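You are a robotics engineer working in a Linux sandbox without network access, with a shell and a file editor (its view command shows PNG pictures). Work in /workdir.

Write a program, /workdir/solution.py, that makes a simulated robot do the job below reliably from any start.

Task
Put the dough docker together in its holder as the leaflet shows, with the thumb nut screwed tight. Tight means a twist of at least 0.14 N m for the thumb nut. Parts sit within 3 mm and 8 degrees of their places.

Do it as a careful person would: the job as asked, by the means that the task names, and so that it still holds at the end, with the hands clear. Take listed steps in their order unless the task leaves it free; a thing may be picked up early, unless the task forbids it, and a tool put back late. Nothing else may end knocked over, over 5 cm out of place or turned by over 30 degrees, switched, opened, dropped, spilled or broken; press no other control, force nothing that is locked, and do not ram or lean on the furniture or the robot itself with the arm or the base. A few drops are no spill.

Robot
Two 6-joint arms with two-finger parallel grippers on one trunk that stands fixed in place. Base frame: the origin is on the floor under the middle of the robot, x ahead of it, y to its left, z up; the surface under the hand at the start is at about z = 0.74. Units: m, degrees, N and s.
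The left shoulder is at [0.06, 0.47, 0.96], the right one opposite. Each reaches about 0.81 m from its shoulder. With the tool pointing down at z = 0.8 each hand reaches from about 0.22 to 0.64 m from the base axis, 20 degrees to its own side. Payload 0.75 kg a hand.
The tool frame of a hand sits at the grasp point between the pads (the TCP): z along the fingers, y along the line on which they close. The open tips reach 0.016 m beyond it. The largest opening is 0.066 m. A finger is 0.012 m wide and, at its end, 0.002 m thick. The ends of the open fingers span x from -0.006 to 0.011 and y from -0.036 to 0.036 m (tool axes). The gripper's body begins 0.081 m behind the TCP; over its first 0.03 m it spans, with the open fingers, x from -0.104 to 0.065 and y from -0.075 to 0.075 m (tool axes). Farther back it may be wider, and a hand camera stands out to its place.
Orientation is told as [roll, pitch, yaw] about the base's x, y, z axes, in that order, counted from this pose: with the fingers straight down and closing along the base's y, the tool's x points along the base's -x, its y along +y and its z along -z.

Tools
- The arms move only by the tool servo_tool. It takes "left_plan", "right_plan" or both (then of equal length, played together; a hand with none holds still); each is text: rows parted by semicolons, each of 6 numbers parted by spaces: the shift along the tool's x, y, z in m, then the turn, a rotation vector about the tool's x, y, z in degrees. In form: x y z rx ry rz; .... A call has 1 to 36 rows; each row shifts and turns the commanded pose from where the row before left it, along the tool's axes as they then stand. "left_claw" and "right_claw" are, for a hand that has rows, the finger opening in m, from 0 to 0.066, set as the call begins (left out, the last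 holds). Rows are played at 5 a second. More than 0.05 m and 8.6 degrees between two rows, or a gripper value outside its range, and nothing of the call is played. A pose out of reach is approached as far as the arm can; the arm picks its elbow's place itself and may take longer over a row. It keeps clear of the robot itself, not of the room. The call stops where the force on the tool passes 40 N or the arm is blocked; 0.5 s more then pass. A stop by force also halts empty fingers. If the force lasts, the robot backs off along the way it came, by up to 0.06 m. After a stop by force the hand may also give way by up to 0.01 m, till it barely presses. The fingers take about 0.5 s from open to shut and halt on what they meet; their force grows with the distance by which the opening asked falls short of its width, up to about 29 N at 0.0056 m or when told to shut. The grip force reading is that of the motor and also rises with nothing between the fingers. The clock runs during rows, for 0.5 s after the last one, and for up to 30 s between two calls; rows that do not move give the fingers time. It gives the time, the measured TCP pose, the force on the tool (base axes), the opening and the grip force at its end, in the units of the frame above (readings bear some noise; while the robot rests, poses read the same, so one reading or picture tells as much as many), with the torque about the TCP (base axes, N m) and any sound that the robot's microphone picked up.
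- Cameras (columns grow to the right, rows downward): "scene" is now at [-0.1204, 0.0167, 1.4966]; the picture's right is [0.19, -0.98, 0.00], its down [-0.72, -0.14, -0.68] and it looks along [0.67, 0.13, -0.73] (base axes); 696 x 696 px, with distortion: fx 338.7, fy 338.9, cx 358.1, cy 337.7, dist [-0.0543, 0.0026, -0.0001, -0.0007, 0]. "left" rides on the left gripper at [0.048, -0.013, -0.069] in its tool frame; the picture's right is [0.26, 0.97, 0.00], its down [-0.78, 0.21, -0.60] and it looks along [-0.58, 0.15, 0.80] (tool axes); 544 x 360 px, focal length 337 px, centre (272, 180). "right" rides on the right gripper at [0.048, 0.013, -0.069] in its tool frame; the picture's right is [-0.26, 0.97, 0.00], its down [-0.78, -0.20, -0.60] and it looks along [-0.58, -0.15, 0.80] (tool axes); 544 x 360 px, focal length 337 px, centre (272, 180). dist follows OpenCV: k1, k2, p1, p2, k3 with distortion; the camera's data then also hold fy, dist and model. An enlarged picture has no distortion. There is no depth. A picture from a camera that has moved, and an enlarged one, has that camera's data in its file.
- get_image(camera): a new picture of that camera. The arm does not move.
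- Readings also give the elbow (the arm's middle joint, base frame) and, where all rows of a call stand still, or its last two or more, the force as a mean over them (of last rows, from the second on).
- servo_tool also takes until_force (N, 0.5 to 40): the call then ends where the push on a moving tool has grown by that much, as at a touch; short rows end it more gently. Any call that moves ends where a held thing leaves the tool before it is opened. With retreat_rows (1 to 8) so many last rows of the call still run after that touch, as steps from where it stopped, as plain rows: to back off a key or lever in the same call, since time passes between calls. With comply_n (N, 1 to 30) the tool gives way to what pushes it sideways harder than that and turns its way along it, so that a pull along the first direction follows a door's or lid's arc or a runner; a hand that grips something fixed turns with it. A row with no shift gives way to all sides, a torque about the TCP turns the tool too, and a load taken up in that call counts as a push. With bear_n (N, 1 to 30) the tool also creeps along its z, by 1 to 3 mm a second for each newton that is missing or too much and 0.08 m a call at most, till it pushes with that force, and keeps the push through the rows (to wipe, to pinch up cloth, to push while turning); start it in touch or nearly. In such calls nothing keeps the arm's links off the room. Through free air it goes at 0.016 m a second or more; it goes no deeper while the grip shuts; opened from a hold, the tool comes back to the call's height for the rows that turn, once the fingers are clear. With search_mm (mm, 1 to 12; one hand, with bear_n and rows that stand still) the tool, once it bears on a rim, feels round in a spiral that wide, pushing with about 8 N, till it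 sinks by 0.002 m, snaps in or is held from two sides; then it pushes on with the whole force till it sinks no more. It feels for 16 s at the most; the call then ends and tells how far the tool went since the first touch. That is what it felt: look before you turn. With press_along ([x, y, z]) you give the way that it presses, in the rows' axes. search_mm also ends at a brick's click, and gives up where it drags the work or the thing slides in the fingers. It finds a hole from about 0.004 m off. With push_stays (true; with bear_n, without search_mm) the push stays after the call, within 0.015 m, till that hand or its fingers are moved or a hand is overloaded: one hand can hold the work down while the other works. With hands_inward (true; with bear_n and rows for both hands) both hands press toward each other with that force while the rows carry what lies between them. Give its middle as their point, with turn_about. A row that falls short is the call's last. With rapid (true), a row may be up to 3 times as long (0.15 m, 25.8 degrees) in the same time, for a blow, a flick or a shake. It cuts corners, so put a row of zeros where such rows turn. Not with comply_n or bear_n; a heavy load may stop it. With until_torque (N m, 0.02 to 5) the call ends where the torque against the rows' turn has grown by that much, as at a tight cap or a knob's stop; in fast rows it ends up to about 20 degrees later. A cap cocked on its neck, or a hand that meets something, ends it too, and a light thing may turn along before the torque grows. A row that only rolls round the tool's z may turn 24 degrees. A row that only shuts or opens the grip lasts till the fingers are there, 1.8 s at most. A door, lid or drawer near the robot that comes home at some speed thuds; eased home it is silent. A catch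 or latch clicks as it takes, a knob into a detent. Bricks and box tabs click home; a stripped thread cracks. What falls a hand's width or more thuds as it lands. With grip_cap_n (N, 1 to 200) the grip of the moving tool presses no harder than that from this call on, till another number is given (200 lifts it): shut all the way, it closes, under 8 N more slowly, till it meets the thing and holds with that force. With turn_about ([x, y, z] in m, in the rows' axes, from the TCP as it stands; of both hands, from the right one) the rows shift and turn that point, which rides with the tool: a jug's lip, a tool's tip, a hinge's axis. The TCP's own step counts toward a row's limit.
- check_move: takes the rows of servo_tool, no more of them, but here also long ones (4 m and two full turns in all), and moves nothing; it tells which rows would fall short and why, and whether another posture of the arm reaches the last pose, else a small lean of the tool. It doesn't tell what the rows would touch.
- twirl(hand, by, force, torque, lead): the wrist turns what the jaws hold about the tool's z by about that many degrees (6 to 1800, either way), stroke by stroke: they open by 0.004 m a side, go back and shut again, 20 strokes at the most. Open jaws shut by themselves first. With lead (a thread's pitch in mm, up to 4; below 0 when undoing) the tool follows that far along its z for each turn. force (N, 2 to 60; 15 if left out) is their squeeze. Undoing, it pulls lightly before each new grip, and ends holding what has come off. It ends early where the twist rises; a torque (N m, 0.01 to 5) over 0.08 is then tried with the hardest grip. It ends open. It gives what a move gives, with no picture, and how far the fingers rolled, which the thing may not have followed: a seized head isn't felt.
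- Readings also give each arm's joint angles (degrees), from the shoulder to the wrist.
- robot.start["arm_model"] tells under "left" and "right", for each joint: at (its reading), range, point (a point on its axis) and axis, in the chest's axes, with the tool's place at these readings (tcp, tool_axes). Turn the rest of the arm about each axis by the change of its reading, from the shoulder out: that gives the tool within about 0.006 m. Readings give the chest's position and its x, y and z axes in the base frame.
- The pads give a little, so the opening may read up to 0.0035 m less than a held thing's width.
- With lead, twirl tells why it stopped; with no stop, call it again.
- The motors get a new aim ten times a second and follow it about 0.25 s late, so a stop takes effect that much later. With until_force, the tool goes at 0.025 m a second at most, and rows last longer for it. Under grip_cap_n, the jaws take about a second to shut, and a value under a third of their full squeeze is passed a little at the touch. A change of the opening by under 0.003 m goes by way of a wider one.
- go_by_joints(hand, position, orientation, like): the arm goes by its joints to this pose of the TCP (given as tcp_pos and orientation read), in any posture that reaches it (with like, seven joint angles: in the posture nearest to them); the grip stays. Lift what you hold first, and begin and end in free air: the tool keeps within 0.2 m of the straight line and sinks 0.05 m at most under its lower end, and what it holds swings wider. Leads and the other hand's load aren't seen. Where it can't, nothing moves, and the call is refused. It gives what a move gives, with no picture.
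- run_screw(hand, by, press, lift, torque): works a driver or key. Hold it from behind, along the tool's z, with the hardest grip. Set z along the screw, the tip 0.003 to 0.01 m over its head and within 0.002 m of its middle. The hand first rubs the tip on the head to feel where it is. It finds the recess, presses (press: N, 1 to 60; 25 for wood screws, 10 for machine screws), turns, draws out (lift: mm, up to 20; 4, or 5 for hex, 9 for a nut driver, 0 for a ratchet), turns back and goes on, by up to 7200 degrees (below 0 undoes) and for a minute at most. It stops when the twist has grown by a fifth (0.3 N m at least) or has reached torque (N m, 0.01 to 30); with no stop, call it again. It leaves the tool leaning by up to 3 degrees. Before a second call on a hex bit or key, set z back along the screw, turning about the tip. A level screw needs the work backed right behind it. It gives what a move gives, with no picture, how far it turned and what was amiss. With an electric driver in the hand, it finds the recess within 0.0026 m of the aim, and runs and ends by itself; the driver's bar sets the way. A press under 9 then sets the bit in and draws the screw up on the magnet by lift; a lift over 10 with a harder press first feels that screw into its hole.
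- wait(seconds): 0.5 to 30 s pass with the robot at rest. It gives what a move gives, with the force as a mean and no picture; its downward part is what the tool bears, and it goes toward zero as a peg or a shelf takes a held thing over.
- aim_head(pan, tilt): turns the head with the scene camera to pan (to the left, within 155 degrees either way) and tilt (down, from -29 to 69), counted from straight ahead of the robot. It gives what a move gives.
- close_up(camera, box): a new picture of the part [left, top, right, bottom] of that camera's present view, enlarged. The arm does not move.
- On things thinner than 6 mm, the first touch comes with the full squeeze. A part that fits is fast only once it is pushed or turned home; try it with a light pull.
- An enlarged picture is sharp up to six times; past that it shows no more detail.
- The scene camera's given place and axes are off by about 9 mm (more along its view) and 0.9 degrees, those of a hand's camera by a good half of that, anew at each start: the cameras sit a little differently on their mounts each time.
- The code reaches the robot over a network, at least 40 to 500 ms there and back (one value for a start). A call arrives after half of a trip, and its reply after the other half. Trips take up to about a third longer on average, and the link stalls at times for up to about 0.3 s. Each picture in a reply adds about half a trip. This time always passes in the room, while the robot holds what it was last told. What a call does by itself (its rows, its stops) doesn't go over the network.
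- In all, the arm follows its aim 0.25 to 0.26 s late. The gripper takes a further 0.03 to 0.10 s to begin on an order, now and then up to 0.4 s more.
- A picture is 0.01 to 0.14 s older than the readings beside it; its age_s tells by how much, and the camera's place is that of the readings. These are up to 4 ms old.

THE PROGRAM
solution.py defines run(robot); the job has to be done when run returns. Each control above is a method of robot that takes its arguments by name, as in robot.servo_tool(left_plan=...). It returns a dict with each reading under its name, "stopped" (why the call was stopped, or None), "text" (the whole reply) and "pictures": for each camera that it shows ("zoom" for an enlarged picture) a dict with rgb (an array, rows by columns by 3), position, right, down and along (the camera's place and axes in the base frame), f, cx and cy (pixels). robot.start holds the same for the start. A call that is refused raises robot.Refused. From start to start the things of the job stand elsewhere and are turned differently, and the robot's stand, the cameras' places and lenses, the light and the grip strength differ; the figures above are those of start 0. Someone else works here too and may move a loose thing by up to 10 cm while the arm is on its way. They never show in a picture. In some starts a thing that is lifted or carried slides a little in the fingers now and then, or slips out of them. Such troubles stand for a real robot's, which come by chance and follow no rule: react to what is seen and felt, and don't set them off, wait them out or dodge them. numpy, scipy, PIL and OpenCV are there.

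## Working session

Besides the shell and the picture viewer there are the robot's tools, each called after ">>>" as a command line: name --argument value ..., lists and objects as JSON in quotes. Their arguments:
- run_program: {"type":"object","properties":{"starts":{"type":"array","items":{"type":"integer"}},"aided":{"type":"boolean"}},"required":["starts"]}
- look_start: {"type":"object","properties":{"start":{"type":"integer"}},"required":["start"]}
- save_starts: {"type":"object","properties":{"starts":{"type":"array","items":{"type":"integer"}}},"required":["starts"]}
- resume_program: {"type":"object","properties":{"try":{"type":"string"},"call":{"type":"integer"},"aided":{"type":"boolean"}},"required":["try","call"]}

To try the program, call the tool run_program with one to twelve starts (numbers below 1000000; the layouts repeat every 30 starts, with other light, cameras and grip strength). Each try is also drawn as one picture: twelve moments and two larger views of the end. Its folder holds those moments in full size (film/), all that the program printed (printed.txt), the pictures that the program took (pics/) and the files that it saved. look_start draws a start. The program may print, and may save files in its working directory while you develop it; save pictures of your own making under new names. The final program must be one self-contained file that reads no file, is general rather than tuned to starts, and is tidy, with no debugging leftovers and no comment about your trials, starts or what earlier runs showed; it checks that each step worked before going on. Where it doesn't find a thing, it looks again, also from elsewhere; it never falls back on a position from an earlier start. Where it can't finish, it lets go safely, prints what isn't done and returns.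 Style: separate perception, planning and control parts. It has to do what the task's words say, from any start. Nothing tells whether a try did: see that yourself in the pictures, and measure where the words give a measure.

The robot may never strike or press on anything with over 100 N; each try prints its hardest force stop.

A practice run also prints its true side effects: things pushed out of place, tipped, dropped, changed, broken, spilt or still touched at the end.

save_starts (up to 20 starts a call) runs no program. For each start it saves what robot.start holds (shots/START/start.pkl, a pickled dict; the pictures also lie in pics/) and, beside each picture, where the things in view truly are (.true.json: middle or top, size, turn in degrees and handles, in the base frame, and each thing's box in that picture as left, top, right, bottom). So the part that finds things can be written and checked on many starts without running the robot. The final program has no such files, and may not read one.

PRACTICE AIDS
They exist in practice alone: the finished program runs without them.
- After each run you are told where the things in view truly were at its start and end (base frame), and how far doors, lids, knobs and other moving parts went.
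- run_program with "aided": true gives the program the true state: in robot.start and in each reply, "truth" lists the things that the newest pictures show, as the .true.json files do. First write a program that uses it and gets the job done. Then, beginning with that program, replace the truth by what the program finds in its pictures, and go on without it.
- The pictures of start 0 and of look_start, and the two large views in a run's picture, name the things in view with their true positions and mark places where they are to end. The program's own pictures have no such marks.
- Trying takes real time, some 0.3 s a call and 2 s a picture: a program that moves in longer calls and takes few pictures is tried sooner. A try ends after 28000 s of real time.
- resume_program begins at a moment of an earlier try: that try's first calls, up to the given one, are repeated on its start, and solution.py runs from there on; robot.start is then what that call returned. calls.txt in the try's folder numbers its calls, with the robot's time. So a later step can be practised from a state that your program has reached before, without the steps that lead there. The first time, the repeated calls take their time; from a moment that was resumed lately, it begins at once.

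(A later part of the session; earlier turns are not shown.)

```bash
cd /workdir; cat dev/src/0*.py dev/src/10_geometry.py dev/src/20_outline.py
```

```text
"""Assemble the dough docker on its upright axle and screw the thumb nut tight."""
import itertools
from contextlib import suppress
from dataclasses import dataclass, field, replace
from functools import cache, cached_property

import cv2
import numpy as np
from scipy.ndimage import gaussian_filter1d, maximum_filter
from scipy.spatial.transform import Rotation

# ======================================================================================
# Geometry: poses, the arms' kinematics and the shapes of the things (metres, radians)
# ======================================================================================

MM = 0.001
DEG = np.pi / 180
EX, EY, UP = np.eye(3)
TOOL_DOWN = np.diag([-1.0, 1.0, -1.0])
HANDS = ("left", "right")
TABLE_Z = 0.74


def vec(*values):
    return np.array(values, float)


def unit(v):
    return v / (np.linalg.norm(v, axis=-1, keepdims=True) + 1e-12)


def norm(v):
    return float(np.linalg.norm(v))


def turn(rotvec):
    return cv2.Rodrigues(np.asarray(rotvec, float))[0]


def rotvec(matrix):
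    return Rotation.from_matrix(matrix).as_rotvec()


def rot_axis(angle, i, j):
    matrix = np.zeros(np.shape(angle) + (3, 3)) + np.eye(3)
    matrix[..., i, i] = matrix[..., j, j] = np.cos(angle)
    matrix[..., j, i] = np.sin(angle)
    matrix[..., i, j] = -np.sin(angle)
    return matrix


def rot_z(angle):
    return rot_axis(angle, 0, 1)


def rot_y(angle):
    return rot_axis(angle, 2, 0)


def turn_between(a, b):
    """The smallest rotation that takes the unit vector a to b."""
    axis = np.cross(a, b)
    return turn(unit(axis) * np.arctan2(norm(axis), a @ b))


def angle_between(a, b):
    return float(np.arccos(np.clip(unit(a) @ unit(b), -1, 1)))


def wrap(angle, period=2 * np.pi):
    return (angle + period / 2) % period - period / 2


def radial(angles):
    return np.stack([np.cos(angles), np.sin(angles), np.zeros_like(angles)], -1)


@dataclass(frozen=True)
class Pose:
    """A place and axes; kinematics and planning also use arrays of them."""
    p: np.ndarray
    R: np.ndarray = field(default_factory=lambda: np.eye(3))

    def __matmul__(self, other):
        return Pose(self.p + self.R @ other.p, self.R @ other.R)

    def inverse(self):
        return Pose(-self.R.T @ self.p, self.R.T)

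    def out(self, points):
        """Points given in this frame, in the parent frame."""
        return points @ self.R.T + self.p

    def into(self, points):
        """Points given in the parent frame, in this frame."""
        return (points - self.p) @ self.R

    def shifted(self, shift):
        return Pose(self.p + shift, self.R)

    def turned(self, rotation, pivot):
        return Pose(pivot + rotation @ (self.p - pivot), rotation @ self.R)

    def toward(self, other, share):
        return Pose(self.p + share * (other.p - self.p), self.R @ turn(share * rotvec(self.R.T @ other.R)))

    @property
    def axis(self):
        return self.R[..., 2]

    @property
    def yaw(self):
        return float(np.arctan2(self.R[1, 0], self.R[0, 0]))


ORIGIN = Pose(np.zeros(3))


class Kinematics:
    """Waist, shoulder, elbow and a three-joint wrist; all angles are zero with the arm straight up."""

    def __init__(self, model, chest):
        points = np.array(model["point"]) + chest
        self.shoulder = points[1]
        self.upper = norm(points[3] - points[1])
        self.fore = norm(points[5] - points[3])
        self.hand = norm(model["tcp"] + chest - points[5])

    def links(self, q):
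        """The elbow, the wrist and the tool's pose."""
        plane = rot_z(q[..., 0])
        elbow = self.shoulder + self.upper * (plane @ rot_y(q[..., 1]))[..., 2]
        fore = plane @ rot_y(q[..., 1] + q[..., 2])
        wrist = elbow + self.fore * fore[..., 2]
        tool = fore @ rot_z(q[..., 3]) @ rot_y(q[..., 4]) @ rot_z(q[..., 5])
        return elbow, wrist, Pose(wrist + self.hand * tool[..., 2], tool)

    def forward(self, q):
        return self.links(q)[2]

    def inverse(self, pose):
        """Joint angles for a tool pose; the elbow comes out straight where it is out of reach."""
        w = pose.p - self.hand * pose.axis - self.shoulder
        cosine = ((w * w).sum(-1) - self.upper ** 2 - self.fore ** 2) / (2 * self.upper * self.fore)
        elbow = np.arccos(np.clip(cosine, -1, 1))
        waist = np.arctan2(w[..., 1], w[..., 0])
        shoulder = np.arctan2(np.hypot(w[..., 0], w[..., 1]), w[..., 2]) - np.arctan2(
            self.fore * np.sin(elbow), self.upper + self.fore * np.cos(elbow))
        m = (rot_z(waist) @ rot_y(shoulder + elbow)).swapaxes(-1, -2) @ pose.R
        return np.stack([waist, shoulder, elbow, np.arctan2(m[..., 1, 2], m[..., 0, 2]),
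                         np.arccos(np.clip(m[..., 2, 2], -1, 1)), np.arctan2(m[..., 2, 1], -m[..., 2, 0])], -1)


@dataclass(frozen=True)
class Solid:
    """A box, or a cylinder about its z, given by half its sizes."""
    pose: Pose
    half: np.ndarray
    round: bool = False

    @staticmethod
    def box(frame, low, high):
        return Solid(frame @ Pose((vec(*low) + high) / 2 * MM), (vec(*high) - low) / 2 * MM)

    @staticmethod
    def post(foot, radius, height):
        return Solid(Pose(foot + height / 2 * UP), vec(radius, radius, height / 2), True)

    def distance(self, points):
        gap = np.abs(self.pose.into(points))
        if self.round:
            gap[..., 0] = gap[..., 1] = np.hypot(gap[..., 0], gap[..., 1])
        gap = (gap - self.half)[..., 1 if self.round else 0:]
        return np.sqrt((np.maximum(gap, 0) ** 2).sum(-1)) + np.minimum(gap.max(-1), 0)

    def corners(self):
        plan = radial(np.arange(12) * 30 * DEG) if self.round else vec((1, 1, 0), (1, -1, 0), (-1, 1, 0), (-1, -1, 0))
        return self.pose.out(np.vstack([plan + UP, plan - UP]) * self.half)

    @cached_property
    def bounds(self):
        return self.corners().min(0).astype(np.float32), self.corners().max(0).astype(np.float32)


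@dataclass(frozen=True)
class Kind:
    """A kind of loose part. Its frame lies in its middle, with z along the bore."""
    name: str
    radius: float
    height: float
    grip_width: float
    channel: str
    period: float = 0.0


BUSH = Kind("end bush", 14 * MM, 11 * MM, 28 * MM, "red")
SPACER = Kind("wheel spacer", 10.5 * MM, 9.75 * MM, 21 * MM, "blue")
WHEEL = Kind("pin wheel", 28 * MM, 12 * MM, 34 * MM, "grey", 30 * DEG)
NUT = Kind("thumb nut", 15 * MM, 20 * MM, 29 * MM, "grey", 45 * DEG)
KINDS = (BUSH, SPACER, WHEEL, NUT)
STACK = (BUSH, WHEEL) + (SPACER, WHEEL) * 5 + (BUSH,)
ASSEMBLY = STACK + (NUT,)

BORE_RADIUS = 4.5 * MM
HUB_RADIUS = 17 * MM
AXLE_RADIUS = 4 * MM
AXLE_TOP = 193 * MM
COLLAR_TOP = 37.5 * MM
FINGER_END = vec(1.85, 0, 16) * MM
FULL_OPENING = 66 * MM
AXLE_FACE_RADIUS = 2.9 * MM
AXLE_CONE = 2 * MM
THREAD_PITCH = 1.25 * MM
THREAD_END = 9 * MM
NUT_FLUTE = 1.75 * MM
NUT_DOME = 4.3 * MM
CHAMFER = 1 * MM
LEAFLET_WIDTH, LEAFLET_HEIGHT, LEAFLET_LEAN = 0.42, 0.297, 31 * DEG


def stack_height(count):
    """How far above the table the stack ends with so many parts on it."""
    return COLLAR_TOP + sum(kind.height for kind in ASSEMBLY[:count])


def holder_solids(holder, count):
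    """The holder with the frame in it and so many parts on the axle. Its x points along the handle."""
    solids = [Solid.box(holder, (-35, -35, 0), (196, 35, 11)), Solid.box(holder, (-15, -20, 0), (66, 20, 28)),
              Solid.box(holder, (155, -22, 0), (176, 22, 117)), Solid.box(holder, (48, -4, 0), (56, 4, 115)),
              Solid.box(holder, (48, -4, 107), (86, 4, 115)), Solid.post(holder.p, 8 * MM, COLLAR_TOP),
              Solid(holder @ Pose(vec(142, 0, 111) * MM, rot_y(90 * DEG)), vec(13, 13, 59) * MM, True),
              Solid.post(holder.p, AXLE_RADIUS, AXLE_TOP)]
    if count:
        radius = max(kind.radius for kind in ASSEMBLY[:count])
        solids.append(Solid.post(holder.p + COLLAR_TOP * UP, radius, stack_height(count) - COLLAR_TOP))
    return solids


def leaflet_solid(foot):
    """The leaflet leans back from its foot, whose x points away from the robot."""
    return Solid.box(foot @ Pose(np.zeros(3), rot_y(LEAFLET_LEAN)), (-5, -215, 0), (150, 215, 305))


DECK = Solid.box(ORIGIN, (-400, -800, 0), (190, 800, 840))


@dataclass(eq=False)
class Part:
    kind: Kind
    pose: Pose

    @property
    def foot(self):
        return self.pose.p - self.kind.height / 2 * self.pose.axis

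    @property
    def solid(self):
        return Solid.post(self.foot, self.kind.radius, self.kind.height)


@dataclass
class World:
    """What is known of the table: the holder, the leaflet, the loose parts and how many parts are on the axle."""
    holder: Pose = None
    leaflet: Pose = None
    parts: list = field(default_factory=list)
    count: int = 0

    @property
    def tip(self):
        return self.holder.p + AXLE_TOP * UP

    def missing(self, kind):
        """How many loose parts of that kind are still to be found."""
        return ASSEMBLY[self.count:].count(kind) - sum(part.kind is kind for part in self.parts)

    @property
    def complete(self):
        return all(self.missing(kind) <= 0 for kind in KINDS)

    def is_new(self, part):
        return all(norm(part.pose.p - known.pose.p) > part.kind.radius + known.kind.radius for known in self.parts)

    def enter(self, parts):
        """Add those of the parts that are new and still missing."""
        for part in parts:
            if self.missing(part.kind) > 0 and self.is_new(part):
                self.parts.append(part)
                note("   +", part.kind.name, mm(part.pose.p))  #DEV

    def fixtures(self, count=None):
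        return holder_solids(self.holder, self.count if count is None else count) + [leaflet_solid(self.leaflet)]

    def solids(self, without=None, count=None):
        """All that a hand has to keep clear of. Other people's things may stand to both sides of the parts."""
        if self.holder is None:
            return [Solid.box(ORIGIN, (190, -1000, 0), (1000, 1000, 950))]
        solids = self.fixtures(count) + [part.solid for part in self.parts if part is not without]
        for side in (1, -1):
            edge = max([0.28] + [side * (part.pose.p - self.holder.p)[1] for part in self.parts]) / MM + 50
            for near, gap, height in ((-400, 0, 42), (120, 150, 275)):
                low, high = sorted((side * (edge + gap), side * 1500))
                solids.append(Solid.box(Pose(self.holder.p), (near, low, 0), (600, high, height)))
        return solids


# ======================================================================================
# Perception: pictures, and fitting the outlines of known shapes to their edges
# ======================================================================================

class View:
    """A picture with its camera; the camera's frame has x to the right, y down and z along the view."""

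    CHANNELS = {"grey": lambda r, g, b: (r + g + b) / 3,
                "shade": lambda r, g, b: 80 * np.log(np.maximum(np.maximum(r, g), b) + 25),
                "red": lambda r, g, b: r - (g + b) / 2,
                "blue": lambda r, g, b: b - r}

    def __init__(self, picture, pose):
        self.rgb = np.asarray(picture["rgb"])
        self.pose = pose
        self.f = picture["f"]
        self.centre = vec(picture["cx"], picture["cy"])
        self.size = vec(self.rgb.shape[1], self.rgb.shape[0])
        self.distortion = picture["dist"][:2] if "dist" in picture else (0.0, 0.0)
        self.tool = self.opening = None
        self._channels = {}

    @staticmethod
    def given_pose(picture):
        axes = np.array([picture["right"], picture["down"], picture["along"]]).T
        return Pose(np.array(picture["position"], float), Rotation.from_matrix(axes).as_matrix())

    def project(self, points):
        local = self.pose.into(points)
        xy = local[..., :2] / np.maximum(local[..., 2:], 1e-4)
        r2 = np.minimum((xy ** 2).sum(-1, keepdims=True), 4.0)
        return self.centre + self.f * xy * (1 + self.distortion[0] * r2 + self.distortion[1] * r2 ** 2)

    def ray(self, pixel):
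        xy = (np.asarray(pixel) - self.centre) / self.f
        return unit(self.pose.R @ vec(xy[0], xy[1], 1))

    def scale(self, point):
        """Pixels to a metre at that point."""
        return self.f / max(self.pose.into(point)[2], 1e-3)

    def shows(self, pixels, border=3.0):
        return ((pixels > border) & (pixels < self.size - border)).all(-1)

    def channel(self, name):
        if name not in self._channels:
            r, g, b = self.rgb.astype(np.float32).transpose(2, 0, 1)
            self._channels[name] = self.CHANNELS[name](r, g, b)
        return self._channels[name]


def sample(image, pixels):
    """The image's values at pixel places given as an array of rows by columns by two."""
    place = (pixels - 0.5).astype(np.float32)
    return cv2.remap(image, place[..., 0], place[..., 1], cv2.INTER_LINEAR, borderMode=cv2.BORDER_REPLICATE)


@dataclass
class Outline:
    """Points on the edges of a shape. A sign of 1 means that the picture's value falls outward, 0 either way."""
    points: np.ndarray
    tangents: np.ndarray
    outward: np.ndarray
    signs: np.ndarray
    groups: np.ndarray

    @staticmethod
    def of(points, tangents, outward, sign, group):
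        n = len(points)
        return Outline(points, np.broadcast_to(tangents, (n, 3)), np.broadcast_to(outward, (n, 3)),
                       np.full(n, sign), np.full(n, group, object))

    @staticmethod
    def joined(outlines):
        return Outline(*[np.concatenate(x) for x in zip(*[vars(o).values() for o in outlines])])

    def where(self, keep):
        return Outline(*[x[keep] for x in vars(self).values()])

    def seen(self, view, pose):
        """The points' pixels and the outward normals there."""
        pixels = view.project(pose.out(self.points))
        along = unit(view.project(pose.out(self.points + 1e-4 * self.tangents)) - pixels)
        out = view.project(pose.out(self.points + 1e-4 * self.outward)) - pixels
        normals = np.stack([-along[:, 1], along[:, 0]], 1)
        return pixels, normals * np.where((normals * out).sum(1) < 0, -1, 1)[:, None]


def circle(radius, z, count, sign, group):
    out = radial(np.arange(count) * 2 * np.pi / count)
    return Outline.of(radius * out + z * UP, np.cross(UP, out), out, sign, group)


def line(a, b, outward, count, sign, group):
    return Outline.of(np.linspace(a, b, count), unit(b - a), outward, sign, group)


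def rod_sides(a, b, radius_a, radius_b, eye, count, sign, group):
    """The two flanks of a round rod from a to b, as seen from the eye."""
    axis = unit(b - a)
    off = eye - a - axis * ((eye - a) @ axis)
    if norm(off) < 1.2 * max(radius_a, radius_b):
        return line(a, b, EX, 0, sign, group)
    lean = (radius_a + radius_b) / 2 / norm(off)
    outs = [unit(off) * lean + side * np.cross(axis, unit(off)) * np.sqrt(1 - lean ** 2) for side in (1, -1)]
    return Outline.joined([line(a + radius_a * o, b + radius_b * o, o, count, sign, group) for o in outs])


def facing(outline, eye, least=0.0, most=1.0):
    """Those points of a circle whose outward direction faces the eye by a cosine in that range."""
    toward = unit((eye - outline.points) * vec(1, 1, 0))
    cosine = (toward * outline.outward).sum(1)
    return outline.where((cosine >= least) & (cosine <= most))


def find_edges(image, pixels, normals, signs, reach, blur):
    """For each point, the way along its normal to the best edge within reach, and that edge's contrast."""
    steps = np.arange(-np.ceil(reach + 3 * blur), np.ceil(reach + 3 * blur) + 0.1, 0.5)
    across = np.stack([normals[:, 1], -normals[:, 0]], 1)
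    places = pixels[:, None] + steps[None, :, None] * normals[:, None]
    profile = np.mean([sample(image, places + k * blur * across[:, None]) for k in (-1.5, -0.5, 0.5, 1.5)], 0)
    slope = -gaussian_filter1d(profile, 2 * blur, axis=1, order=1, mode="nearest") * 5 * blur
    slope = np.where(signs[:, None] == 0, np.abs(slope), slope * signs[:, None])
    peaks = (slope >= np.roll(slope, 1, 1)) & (slope > np.roll(slope, -1, 1)) & (np.abs(steps) <= reach)
    merit = peaks * np.sqrt(np.maximum(slope, 0)) * np.exp(-0.7 * (steps / reach) ** 2)
    best = np.clip(merit.argmax(1), 1, len(steps) - 2)
    rows = np.arange(len(best))
    before, at, after = slope[rows, best - 1], slope[rows, best], slope[rows, best + 1]
    fine = np.clip(0.5 * (before - after) / np.minimum(before - 2 * at + after, -1e-6), -1, 1)
    return steps[best] + 0.5 * fine, np.where(merit[rows, best] > 0, at, 0.0)


@dataclass
class Fit:
    """A fitted pose, the share of the outline that lies on edges, and the same by group."""
    pose: Pose
    support: float
    groups: dict
    covariance: np.ndarray = None


FAINT_EDGE = 4.0


def visible_outline(view, shape, pose, hidden):
    """The part of the outline that shows, with its pixels and normals; none of it if too little shows to judge by."""
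    outline = shape(pose.into(view.pose.p))
    pixels, normals = outline.seen(view, pose)
    keep = view.shows(pixels)
    if hidden is not None:
        keep &= ~hidden(view, pixels)
    keep &= keep.mean() > 0.35
    return outline.where(keep), pixels[keep], normals[keep]


def fit_outline(views, shape, channel, pose, spread, reaches, prior=None, pivot=None, hidden=None, tolerance=0.3 * MM):
    """Move a shape from `pose` till its outline lies on the edges of all views.

    shape(eye) gives the outline as seen from a point in its own frame. spread holds how far the shift and
    the turn (about `pivot`) may plausibly be from `prior`; reaches are the search distances, pass by pass.
    """
    prior = prior or pose
    pivot = prior.p if pivot is None else pivot
    stiffness = np.diag(1 / np.asarray(spread, float) ** 2)
    fit = Fit(pose, 0.0, {})
    for reach in reaches:
        centre = pose.out(prior.into(pivot))
        rows, gaps, contrast, groups, slack = [], [], [], [], []
        for view in views:
            outline, pixels, normals = visible_outline(view, shape, pose, hidden)
            if len(pixels) < 6:
                continue
            points = pose.out(outline.points)
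            scale = view.scale(points.mean(0))
            blur = np.clip(0.13 * MM * scale, 0.8, 2.0)
            offsets, strength = find_edges(view.channel(channel), pixels, normals, outline.signs,
                                           max(reach * scale, 1.5), blur)
            drift = np.stack([((view.project(points + 1e-5 * e) - pixels) * normals).sum(1) for e in np.eye(3)], 1)
            drift /= 1e-5 * scale
            rows.append(np.hstack([drift, np.cross(points - centre, drift)]))
            gaps.append(offsets / scale)
            contrast.append(strength)
            groups.append(outline.groups)
            slack.append(np.full(len(pixels), max(tolerance, 0.8 / scale)))
        if not rows:
            return fit
        rows, gaps, contrast, groups, slack = map(np.concatenate, (rows, gaps, contrast, groups, slack))
        trust = contrast ** 2 / (contrast ** 2 + (2 * FAINT_EDGE) ** 2)
        state = np.r_[centre - pivot, rotvec(pose.R @ prior.R.T)]
        step = np.zeros(6)
        for width in (reach, reach / 2, reach / 3, reach / 4):
            weight = trust / (1 + ((gaps - rows @ step) / np.maximum(width, slack / 2)) ** 2) ** 2 / slack ** 2
            information = rows.T @ (weight[:, None] * rows) + stiffness
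            step = np.linalg.solve(information, rows.T @ (weight * gaps) - stiffness @ state)
        pose = pose.turned(turn(step[3:]), centre).shifted(step[:3])
        on_edge = (np.abs(gaps - rows @ step) < slack) & (contrast > FAINT_EDGE)
        fit = Fit(pose, float(on_edge.mean()), {g: float(on_edge[groups == g].mean()) for g in set(groups)},
                  np.linalg.inv(information))
    return fit


def slide_outline(view, shape, channel, poses, radius, grain, hidden=None, faint=6.0):
    """Slide each posed outline over the picture, within `radius`; give the poses that match well, the best first."""
    scale = view.scale(poses[0].p)
    pitch = max(grain * scale, 1.0)
    smooth = cv2.GaussianBlur(view.channel(channel), (0, 0), pitch)
    slope = np.stack([cv2.Sobel(smooth, cv2.CV_32F, *d, scale=-pitch * 2.5 / 8) for d in ((1, 0), (0, 1))], -1)
    slope /= np.sqrt((slope ** 2).sum(-1, keepdims=True) + faint ** 2)
    slope[:2] = slope[-2:] = slope[:, :2] = slope[:, -2:] = 0
    steps = np.arange(-np.ceil(radius * scale / pitch), np.ceil(radius * scale / pitch) + 1) * pitch
    shifts = np.stack(np.meshgrid(steps, steps), -1)
    found = []
    for pose in poses:
        outline, pixels, normals = visible_outline(view, shape, pose, hidden)
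        if len(pixels) < 6:
            continue
        scores = []
        for block in np.array_split(shifts.reshape(-1, 2), 1 + shifts.size // 8000):
            g = sample(slope, pixels[None] + block[:, None])
            across = g[..., 0] * normals[:, 0] + g[..., 1] * normals[:, 1]
            along = g[..., 0] * normals[:, 1] - g[..., 1] * normals[:, 0]
            agree = np.where(outline.signs == 0, across ** 2 - along ** 2,
                             np.maximum(across * outline.signs, -0.3) * np.abs(across) - 0.3 * along ** 2)
            scores.append(agree.mean(1))
        scores = np.concatenate(scores).reshape(shifts.shape[:2])
        peaks = scores == maximum_filter(scores, 9)
        to_metres = view.pose.R[:, :2] / view.scale(pose.out(outline.points).mean(0))
        found += [(scores[peaks][i], pose.shifted(to_metres @ shifts[peaks][i])) for i in np.argsort(-scores[peaks])[:3]]
    return [pose for _, pose in sorted(found, key=lambda item: -item[0])]


def best_fit(guesses, fitter, enough=0.85, most=6):
    """Fit from one guess after another till one is good enough; give the best."""
    fits = [Fit(None, 0.0, {})]
    for guess in guesses[:most]:
        fits.append(fitter(guess))
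        if fits[-1].support > enough:
            break
    return max(fits, key=lambda fit: fit.support)cat: 'dev/src/0*.py': No such file or directory
```

```bash
cd /workdir; cat dev/src/22_shapes.py dev/src/24_cameras.py dev/src/26_survey.py
```

```text
# ---- The outlines of the things ------------------------------------------------------

def finger_corners(opening, side):
    """Corners of one finger: the two at its end on the pad, the one at its back, and the same 50 mm up."""
    y = opening / 2 / MM
    corners = vec((6.75, y, 16), (-3.06, y, 16), (6.75, y + 2, 16),
                  (24.4, y + 4.8, -34), (-20.7, y + 4.8, -34), (17.0, y + 23.2, -34))
    return corners * vec(1, side, 1) * MM


def fingers_shape(opening):
    def shape(eye):
        edges = []
        for side in (1, -1):
            front, rear, back, _, rear_up, back_up = finger_corners(opening, side)
            edges += [line(front + 0.1 * (rear - front), front + 0.9 * (rear - front), UP - side * EY, 12, -1, side),
                      line(rear + 0.04 * (rear_up - rear), rear + 0.6 * (rear_up - rear), -side * EY, 14, -1, side),
                      line(back + 0.04 * (back_up - back), back + 0.5 * (back_up - back), EX + UP, 14, -1, side)]
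        return Outline.joined(edges)
    return shape


def bore_outline(top, eye):
    """The bore's upper edge, and its lower one as far as that shows through."""
    upper = circle(BORE_RADIUS, top - CHAMFER, 32, 0, "bore")
    lower = circle(BORE_RADIUS, CHAMFER - top, 32, 0, "exit")
    at_upper = lower.points + (eye - lower.points) * (2 * (top - CHAMFER) / (eye[2] + top - CHAMFER))
    edges = [lower.where(np.hypot(at_upper[:, 0], at_upper[:, 1]) < BORE_RADIUS - 0.5 * MM)]
    if eye[2] - top > 1.1 * np.hypot(eye[0], eye[1]):
        return Outline.joined(edges + [upper])
    return Outline.joined(edges + [facing(upper, eye, -1, 0), facing(circle(BORE_RADIUS + CHAMFER, top, 32, 0, "bore"), eye, 0.5)])


def ring_shape(kind):
    def shape(eye):
        r, top = kind.radius, kind.height / 2
        oblique = np.hypot(eye[0], eye[1]) > 2.0 * r
        edges = [circle(r - 0.1 * MM, top - 0.3 * MM, 64, 1, "rim"), bore_outline(top, eye)]
        if oblique:
            edges.append(facing(circle(r, -top + 0.4 * MM, 48, 1, "foot"), eye, 0.2))
        return Outline.joined(edges)
    return shape


def wheel_shape(eye):
    top = WHEEL.height / 2
    edges = [circle(HUB_RADIUS - 0.2 * MM, top, 72, 1, "rim"), bore_outline(top, eye)]
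    for out in radial(np.arange(12) * WHEEL.period):
        pin = Outline.joined([rod_sides(19 * MM * out, 26.5 * MM * out, 2.6 * MM, 1.7 * MM, eye, 4, 0, "pins")])
        at_top = pin.points + (eye - pin.points) * ((top - pin.points[:, 2:]) / (eye[2] - pin.points[:, 2:]))
        edges.append(pin.where(np.hypot(at_top[:, 0], at_top[:, 1]) > HUB_RADIUS + 0.5 * MM))
    return Outline.joined(edges)


def nut_shape(eye):
    """The silhouette of the fluted knob: the far half of its shoulder and the near half of its foot."""
    angles = np.arange(96) * 2 * np.pi / 96
    out = radial(angles)
    points = (NUT.radius - NUT_FLUTE * (1 - np.cos(8 * angles)) / 2)[:, None] * out
    tangents = unit(np.roll(points, -1, 0) - np.roll(points, 1, 0))
    shoulder = Outline.of(points - 0.35 * MM * out + (NUT.height / 2 - NUT_DOME) * UP, tangents, out, -1, "rim")
    foot = Outline.of(points - 0.1 * MM * out - (NUT.height / 2 - 0.3 * MM) * UP, tangents, out, -1, "foot")
    return Outline.joined([facing(shoulder, eye, -1, -0.15), facing(foot, eye, 0.3)])


def axle_shape(bare):
    """The axle's tip, with so much of its length bare; the origin lies in the tip's face."""
    def shape(eye):
        shoulder = -AXLE_CONE * UP
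        edges = [circle(AXLE_FACE_RADIUS, 0.0, 32, 0, "face"),
                 facing(circle(AXLE_RADIUS, -AXLE_CONE, 32, 0, "cone"), eye, 0.0)]
        if (eye[2] > np.hypot(eye[0], eye[1]) * AXLE_CONE / (AXLE_RADIUS - AXLE_FACE_RADIUS)):
            edges[1] = circle(AXLE_RADIUS, -AXLE_CONE, 32, 0, "cone")
        edges.append(rod_sides(shoulder - MM * UP, -min(bare, 0.04) * UP, AXLE_RADIUS, AXLE_RADIUS, eye, 14, 0, "flanks"))
        return Outline.joined(edges)
    return shape


def box_edges(low, high, eye, spacing, group):
    """The far top edges and the near bottom edges of a dark box."""
    edges = []
    for axis, side in itertools.product((0, 1), (-1, 1)):
        outward = side * np.eye(3)[axis]
        a, b = low.copy(), high.copy()
        a[axis] = b[axis] = high[axis] if side > 0 else low[axis]
        a[2] = b[2] = low[2] if (eye - a) @ outward > 0 else high[2]
        edges.append(line(a + 0.08 * (b - a), b - 0.08 * (b - a), outward, int(norm(b - a) / spacing) + 2, -1, group))
    return Outline.joined(edges)


def holder_shape(eye):
    """The holder's plate with its screws, and the frame in it; the origin is on the table under the axle."""
    edges = [box_edges(vec(-35, -35, 0.5) * MM, vec(196, 35, 10) * MM, eye, 5 * MM, "plate"),
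             rod_sides(vec(95, 0, 111) * MM, vec(152, 0, 111) * MM, 12.5 * MM, 12.5 * MM, eye, 16, -1, "handle"),
             rod_sides(vec(0, 0, 120) * MM, vec(0, 0, 180) * MM, AXLE_RADIUS, AXLE_RADIUS, eye, 10, 0, "axle")]
    for u, v in itertools.product((-24.5, 187.5), (-27, 27)):
        screw = circle(3.3 * MM, 12.5 * MM, 10, 1, "screws")
        screw.points = screw.points + vec(u, v, 0) * MM
        edges.append(screw)
    return Outline.joined(edges)


def leaflet_shape(eye):
    """The sheet's edges; the origin lies in the middle of its foot, with x pointing away from the robot."""
    side, rise = LEAFLET_WIDTH / 2 * EY, LEAFLET_HEIGHT * rot_y(LEAFLET_LEAN)[:, 2]
    foot = 3 * MM * UP
    return Outline.joined([line(foot - 0.95 * side, foot + 0.95 * side, -rise, 40, 1, "foot"),
                           line(foot + rise - 0.95 * side, foot + rise + 0.95 * side, rise, 40, 1, "top")] +
                          [line(foot + s + 0.05 * rise, foot + s + 0.95 * rise, s, 30, 1, "sides") for s in (side, -side)])


def part_shape(kind):
    return wheel_shape if kind is WHEEL else nut_shape if kind is NUT else ring_shape(kind)


# ---- The cameras ---------------------------------------------------------------------

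RECOGNISED = 0.5


def zoom_box(view, pixel, half):
    """A box of the picture's shape that holds `half` pixels to each side of the pixel, as far as it can."""
    size = view.size * np.clip(2 * half / view.size[1], 1 / 6, 1)
    corner = np.clip(pixel - size / 2, 0, view.size - size)
    return [int(round(x)) for x in (*corner, *(corner + size))]


class SceneCamera:
    """The camera on the head. Its given place is corrected once a hand has found the holder."""

    TILE = 180

    def __init__(self, link):
        self.link = link
        self.correction = ORIGIN

    def _view(self, picture):
        return View(picture, self.correction @ View.given_pose(picture))

    def aim(self, pan):
        self.link.order("aim_head", pan=float(pan / DEG), tilt=50.0)

    def whole(self):
        return self._view(self.link.order("get_image", camera="scene")["pictures"]["scene"])

    def close(self, whole, pixel, half):
        return self._view(self.link.order("close_up", camera="scene", box=zoom_box(whole, pixel, half))["pictures"]["zoom"])

    def tiles(self, whole, points):
        """Enlarged pictures that together show these points."""
        pixels = np.clip(whole.project(points), 0, whole.size)
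        low, high = pixels.min(0), pixels.max(0)
        middles = [np.linspace(a + self.TILE / 2, b - self.TILE / 2, int(np.ceil((b - a - 40) / (self.TILE - 30))))
                   for a, b in zip(low, high)]
        return [self.close(whole, vec(*middle), self.TILE / 2) for middle in itertools.product(*middles)]


class HandCamera:
    """Places in its views are as the arm's readings have them, so they are exact relative to the fingers."""

    def __init__(self, link, arm):
        self.link, self.arm = link, arm
        self.lens = link.start["pictures"][arm.hand]
        self.given_mount = self.mount = arm.pose.inverse() @ View.given_pose(self.lens)

    def _view(self, picture):
        view = View(picture, View.given_pose(picture) @ self.given_mount.inverse() @ self.mount)
        view.tool, view.opening = view.pose @ self.mount.inverse(), self.arm.opening
        return view

    def outlook(self, tool):
        """The camera's geometry with the tool at that pose."""
        view = View(self.lens, tool @ self.mount)
        view.tool, view.opening = tool, FULL_OPENING
        return view

    def whole(self):
        return self._view(self.link.order("get_image", camera=self.arm.hand)["pictures"][self.arm.hand])

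    def close(self, point, radius):
        outlook = self.outlook(self.arm.pose)
        box = zoom_box(outlook, outlook.project(point), radius * outlook.scale(point))
        return self._view(self.link.order("close_up", camera=self.arm.hand, box=box)["pictures"]["zoom"])

    def calibrate(self):
        """Find where the camera sits on the hand from the outline of the open fingers."""
        view = self.whole()
        view.pose = self.given_mount
        shape = fingers_shape(view.opening)
        guesses = [Pose(depth * view.pose.axis) for depth in np.arange(-18, 19, 3) * MM]
        guess = slide_outline(view, shape, "shade", guesses, 20 * MM, 0.4 * MM)[0]
        fit = fit_outline([view], shape, "shade", guess, [6 * MM] * 3 + [0.006] * 3, vec(3, 2, 1, 0.7, 0.7) * MM,
                          prior=ORIGIN, pivot=view.pose.p, tolerance=0.15 * MM)
        self.mount = fit.pose.inverse() @ self.given_mount
        return fit.support > 0.7

    def locate(self, kind, guess, doubt, yaw_known=True, hidden=None):
        """The pose of a part that lies within `doubt` of the guess, or None."""
        view, shape = self.close(guess.p, kind.radius + kind.height / 3 + doubt), part_shape(kind)
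        hidden = hidden or behind_fingers

        def fitter(pose):
            return fit_outline([view], shape, kind.channel, pose, [doubt] * 3 + [0.07, 0.07, 0.2],
                               vec(2, 1.2, 0.7, 0.5, 0.5) * MM, hidden=hidden, tolerance=max(0.25 * MM, doubt / 40))

        ray = unit(guess.p - view.pose.p)
        yaws = [0] if yaw_known or not kind.period else np.arange(6) / 6 * kind.period
        guesses = [Pose(guess.p + k * doubt * ray, guess.R @ rot_z(yaw)) for k in (0, -0.6, 0.6) for yaw in yaws]
        fit = best_fit(slide_outline(view, shape, kind.channel, guesses, doubt, max(0.4 * MM, doubt / 20), hidden), fitter, 0.8)
        note("   fit", kind.name, round(fit.support, 2), fit.pose and (mm(fit.pose.p - guess.p), dg(fit.pose.axis[:2]), dg(wrap(fit.pose.yaw, kind.period or 0.001))), {k: round(v, 2) for k, v in fit.groups.items()})  #DEV
        show(kind.name[-6:], view, shape, fit.pose, hidden, "%.2f" % fit.support)  #DEV
        return fit.pose if fit.support > RECOGNISED else None

    def locate_tip(self, guess, doubt, bare):
        """The pose of the axle's tip, which lies within `doubt` of the guess, or None."""
        view, shape = self.close(guess, 2 * AXLE_RADIUS + doubt), axle_shape(bare)

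        def fitter(pose):
            return fit_outline([view], shape, "grey", pose, [doubt] * 3 + [0.05, 0.05, 0.001], vec(1, 0.6, 0.4, 0.4) * MM,
                               hidden=behind_fingers, tolerance=0.15 * MM)

        guesses = [Pose(guess + k * doubt * unit(guess - view.pose.p)) for k in (0, -0.5, 0.5)]
        fit = best_fit(slide_outline(view, shape, "grey", guesses, doubt, 0.25 * MM, behind_fingers, faint=3), fitter, 0.75)
        note("   tip", round(fit.support, 2), fit.pose and (mm(fit.pose.p), mm(fit.pose.p - guess), dg(fit.pose.axis[:2])), {k: round(v, 2) for k, v in fit.groups.items()})  #DEV
        show("tip", view, shape, fit.pose, behind_fingers, "%.2f" % fit.support)  #DEV
        return fit.pose if fit.support > RECOGNISED else None

    def locate_stack(self, tip, count):
        """The tip's pose, refined by the uppermost of so many parts on the axle; None if that one is not there."""
        if count == 0:
            return tip
        kind, bare = ASSEMBLY[count - 1], AXLE_TOP - stack_height(count)
        drop = bare + kind.height / 2
        axle = Solid(Pose(tip.p - bare / 2 * tip.axis, tip.R), vec(6 * MM, 6 * MM, bare / 2), True)
        top = self.locate(kind, Pose(tip.p - drop * tip.axis, tip.R), 5 * MM + 0.06 * drop, False, behind(axle))
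        note("   stack", count, top and mm(norm(tip.p - top.p) - drop))  #DEV
        if top is None or abs(norm(tip.p - top.p) - drop) > 8 * MM:
            return None
        axis = unit(drop * (tip.p - top.p) + 0.04 ** 2 * top.axis)
        ray = unit(tip.p - (self.arm.pose @ self.mount).p)
        return Pose(tip.p + 0.6 * ((top.p + drop * axis - tip.p) @ ray) * ray, turn_between(UP, axis))

    def trued(self, place, upright):
        """Where the readings will have a seen place once the fingers are there.

        The hand truly leans some degrees against its readings, which shows in how upright things appear.
        """
        pivot = self.arm.pose.out(FINGER_END)
        return pivot + turn_between(upright, UP) @ (place - pivot)


def behind_fingers(view, pixels):
    """Which pixels of a hand camera's view the fingers cover."""
    covered = np.zeros(len(pixels), bool)
    for side in (1, -1) if view.tool is not None else ():
        corners = view.project(view.tool.out(finger_corners(view.opening, side)))
        covered |= inside_hull(corners, pixels, 0.4 * MM * view.scale(view.tool.p))
    return covered


def behind(solid):
    """A test for the pixels that the fingers or that solid cover."""
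    def covered(view, pixels):
        return behind_fingers(view, pixels) | inside_hull(view.project(solid.corners()), pixels)
    return covered


def in_sight(view, points, solids=()):
    """Which points show in the view, with neither the fingers nor one of the solids before them."""
    pixels = view.project(points)
    clear = view.shows(pixels, 10) & (view.pose.into(points)[:, 2] > 0)
    if view.tool is not None:
        clear[clear] = ~behind_fingers(view, pixels[clear])
    for solid in solids:
        corners = solid.corners()
        if clear.any() and view.pose.into(corners)[:, 2].min() > 0:
            clear[clear] = ~inside_hull(view.project(corners), pixels[clear])
    return clear


def inside_hull(corners, pixels, margin=0.0):
    hull = cv2.convexHull(corners.astype(np.float32), clockwise=False)[:, 0]
    along = unit(np.roll(hull, -1, 0) - hull)
    off = pixels[:, None] - hull
    return (along[:, 0] * off[..., 1] - along[:, 1] * off[..., 0] > -margin).all(1)


# ---- Finding things anywhere on the table ----------------------------------------------

class Chart:
    """A view redrawn as the table seen from straight above; rows run along x and columns along y."""

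    LOW, HIGH = vec(0.15, -0.75), vec(0.9, 0.75)

    def __init__(self, view, grain, height):
        self.grain, self.z = grain, TABLE_Z + height
        coarse = self._grid(self.LOW, self.HIGH, 0.02).reshape(-1, 3)
        shown = coarse[in_sight(view, coarse), :2]
        self.low, high = (shown.min(0) - 0.03, shown.max(0) + 0.03) if len(shown) else (self.LOW, self.LOW + 0.1)
        points = self._grid(self.low, high, grain)
        pixels = view.project(points)
        self.valid = view.shows(pixels, 1) & (view.pose.into(points)[..., 2] > 0) & (points[..., 0] > self.LOW[0])
        self.rgb = sample(view.rgb, pixels).astype(np.float32)

    def _grid(self, low, high, grain):
        x, y = np.meshgrid(np.arange(low[0], high[0], grain), np.arange(low[1], high[1], grain), indexing="ij")
        return np.stack([x, y, np.full_like(x, self.z)], -1)

    def offsets(self, reach):
        """The x and y of a filter's cells about its middle."""
        steps = np.arange(-round(reach / self.grain), round(reach / self.grain) + 1) * self.grain
        return np.meshgrid(steps, steps, indexing="ij")

    @staticmethod
    def filtered(image, kernel):
        return cv2.filter2D(image, -1, (kernel / np.abs(kernel).sum()).astype(np.float32))

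    def peaks(self, response, least, spacing, most=12):
        """The places and cells where the response peaks, the strongest first."""
        response = np.where(self.valid, response, 0)
        cells = np.argwhere((response > least) & (response == maximum_filter(response, int(2 * spacing / self.grain))))
        cells = sorted(map(tuple, cells), key=lambda cell: -response[cell])[:most]
        return [(np.r_[self.low + self.grain * vec(*cell), self.z], cell) for cell in cells]

    def standing_out(self, image, inner, outer):
        """By how much a disc exceeds the ring around it, in at least three of the ring's quarters."""
        x, y = self.offsets(outer + 5 * MM)
        radius = np.hypot(x, y)
        ring = (radius > outer) & (radius < outer + 5 * MM)
        quarters = [self.filtered(image, ring & (a * x >= 0) & (b * y >= 0)) for a in (1, -1) for b in (1, -1)]
        return self.filtered(image, radius < inner) - np.sort(quarters, 0)[2]

    def candidates(self, kind):
        """For each place at which a part of that kind may lie, some poses that it may have."""
        r, g, b = self.rgb.transpose(2, 0, 1)
        light = np.log(self.rgb.max(-1) + 25)
        if kind is WHEEL:
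            x, y = self.offsets(kind.radius)
            pins = (np.hypot(x, y) > HUB_RADIUS + 3 * MM) & (np.hypot(x, y) < kind.radius - MM)
            waves = [wave(12 * np.arctan2(y, x)) for wave in (np.cos, np.sin)]
            waves = [self.filtered(light, pins * (wave - wave[pins].mean())) for wave in waves]
            spread = np.sqrt(np.maximum(self.filtered(light ** 2, pins) - self.filtered(light, pins) ** 2, 0))
            return [[Pose(place, rot_z((np.arctan2(waves[1][cell], waves[0][cell]) + half) / 12)) for half in (0, np.pi)]
                    for place, cell in self.peaks(np.hypot(*waves) / (spread + 0.02), 0.4, 0.03)]
        if kind is NUT:
            peaks = self.peaks(self.standing_out(-light, 12 * MM, 21 * MM), 0.5, 0.02)
            return [[Pose(place, rot_z(k * kind.period / 5)) for k in range(5)] for place, _ in peaks]
        colour = (r - np.maximum(g, b) if kind is BUSH else b - r) / (r + g + b + 60)
        return [[Pose(place)] for place, _ in self.peaks(self.standing_out(colour, kind.radius, kind.radius + 6 * MM), 0.06, 0.02)]


def holder_guesses(view):
    """Poses at which the holder's dark plate may lie, the likeliest first."""
    chart = Chart(view, 3 * MM, 8 * MM)
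    dark = -np.log(chart.rgb.max(-1) + 25)
    x, y = chart.offsets(0.15)
    found = []
    for yaw in np.arange(0, 180, 10) * DEG:
        u, v = x * np.cos(yaw) + y * np.sin(yaw), y * np.cos(yaw) - x * np.sin(yaw)
        inside = [chart.filtered(dark, (np.abs(u - k * 0.075) < 0.036) & (np.abs(v) < 0.03)) for k in (-1, 0, 1)]
        around = [chart.filtered(dark, (np.abs(s * u - 0.135) < 0.012) & (np.abs(v) < 0.03)) for s in (1, -1)]
        around += [chart.filtered(dark, (np.abs(s * v - 0.052) < 0.01) & (np.abs(u) < 0.11)) for s in (1, -1)]
        response = np.min(inside, 0) - np.sort(around, 0)[2]
        found += [(response[cell], place, yaw) for place, cell in chart.peaks(response, 0.15, 0.05, 3)]
    return [Pose(vec(*place[:2], TABLE_Z), rot_z(yaw + half)) @ Pose(-79.5 * MM * EX)
            for _, place, yaw in sorted(found, key=lambda item: -item[0])[:4] for half in (0, np.pi)]


def fit_holder(view, guesses, doubt, tilt_doubt):
    def fitter(pose):
        return fit_outline([view], holder_shape, "shade", pose, [doubt] * 3 + [tilt_doubt, tilt_doubt, 0.1],
                           vec(8, 5, 3, 2, 1.5) * MM, hidden=behind_fingers, tolerance=0.8 * MM)
    return best_fit(slide_outline(view, holder_shape, "shade", guesses, doubt, 1.5 * MM, behind_fingers), fitter)


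def fit_leaflet(view, holder):
    """The leaflet stands behind the holder and faces the robot."""
    def fitter(pose):
        return fit_outline([view], leaflet_shape, "grey", pose, (0.05, 0.05, 0.005, 0.01, 0.03, 0.1),
                           vec(15, 10, 6, 4) * MM, tolerance=2 * MM)
    guesses = [Pose(holder.p + vec(0.22, aside, 0), rot_z(yaw * DEG)) for aside in (-0.15, 0, 0.15) for yaw in range(-15, 16, 5)]
    return best_fit(slide_outline(view, leaflet_shape, "grey", guesses, 0.1, 4 * MM, faint=4), fitter, 0.92)


def on_table(view, pose, height=0.0):
    """The upright pose that lies on the same line of sight, so high above the table."""
    ray = pose.p - view.pose.p
    return Pose(view.pose.p + ray * (TABLE_Z + height - view.pose.p[2]) / ray[2], rot_z(pose.yaw))


def spot_parts(view, solids):
    """The parts that a view shows on the table where the solids do not hide them, each with its fit's support."""
    chart, spotted = Chart(view, MM, 8 * MM), []
    for kind in KINDS:
        shape = part_shape(kind)

        def fitter(pose):
            return fit_outline([view], shape, kind.channel, pose, vec(6 * MM, 6 * MM, 8 * MM, 0.04, 0.04, 0.15),
                               vec(2, 1.5, 1, 1) * MM, hidden=behind_fingers, tolerance=0.5 * MM)

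        for guesses in chart.candidates(kind):
            if not in_sight(view, guesses[0].p[None], solids)[0]:
                continue
            guesses = [on_table(view, guess, kind.height / 2) for guess in guesses]
            fit = best_fit(slide_outline(view, shape, kind.channel, guesses, 8 * MM, 0.7 * MM, behind_fingers), fitter, 0.8, 3)
            if fit.support > RECOGNISED:
                spotted.append((fit.support, Part(kind, on_table(view, fit.pose, kind.height / 2))))
    return spotted


def distinct(spotted):
    """The parts, the best seen first, without those that were spotted twice."""
    parts = []
    for _, part in sorted(spotted, key=lambda item: -item[0]):
        if all(norm(part.pose.p - other.pose.p) > 18 * MM for other in parts):
            parts.append(part)
    return parts
```

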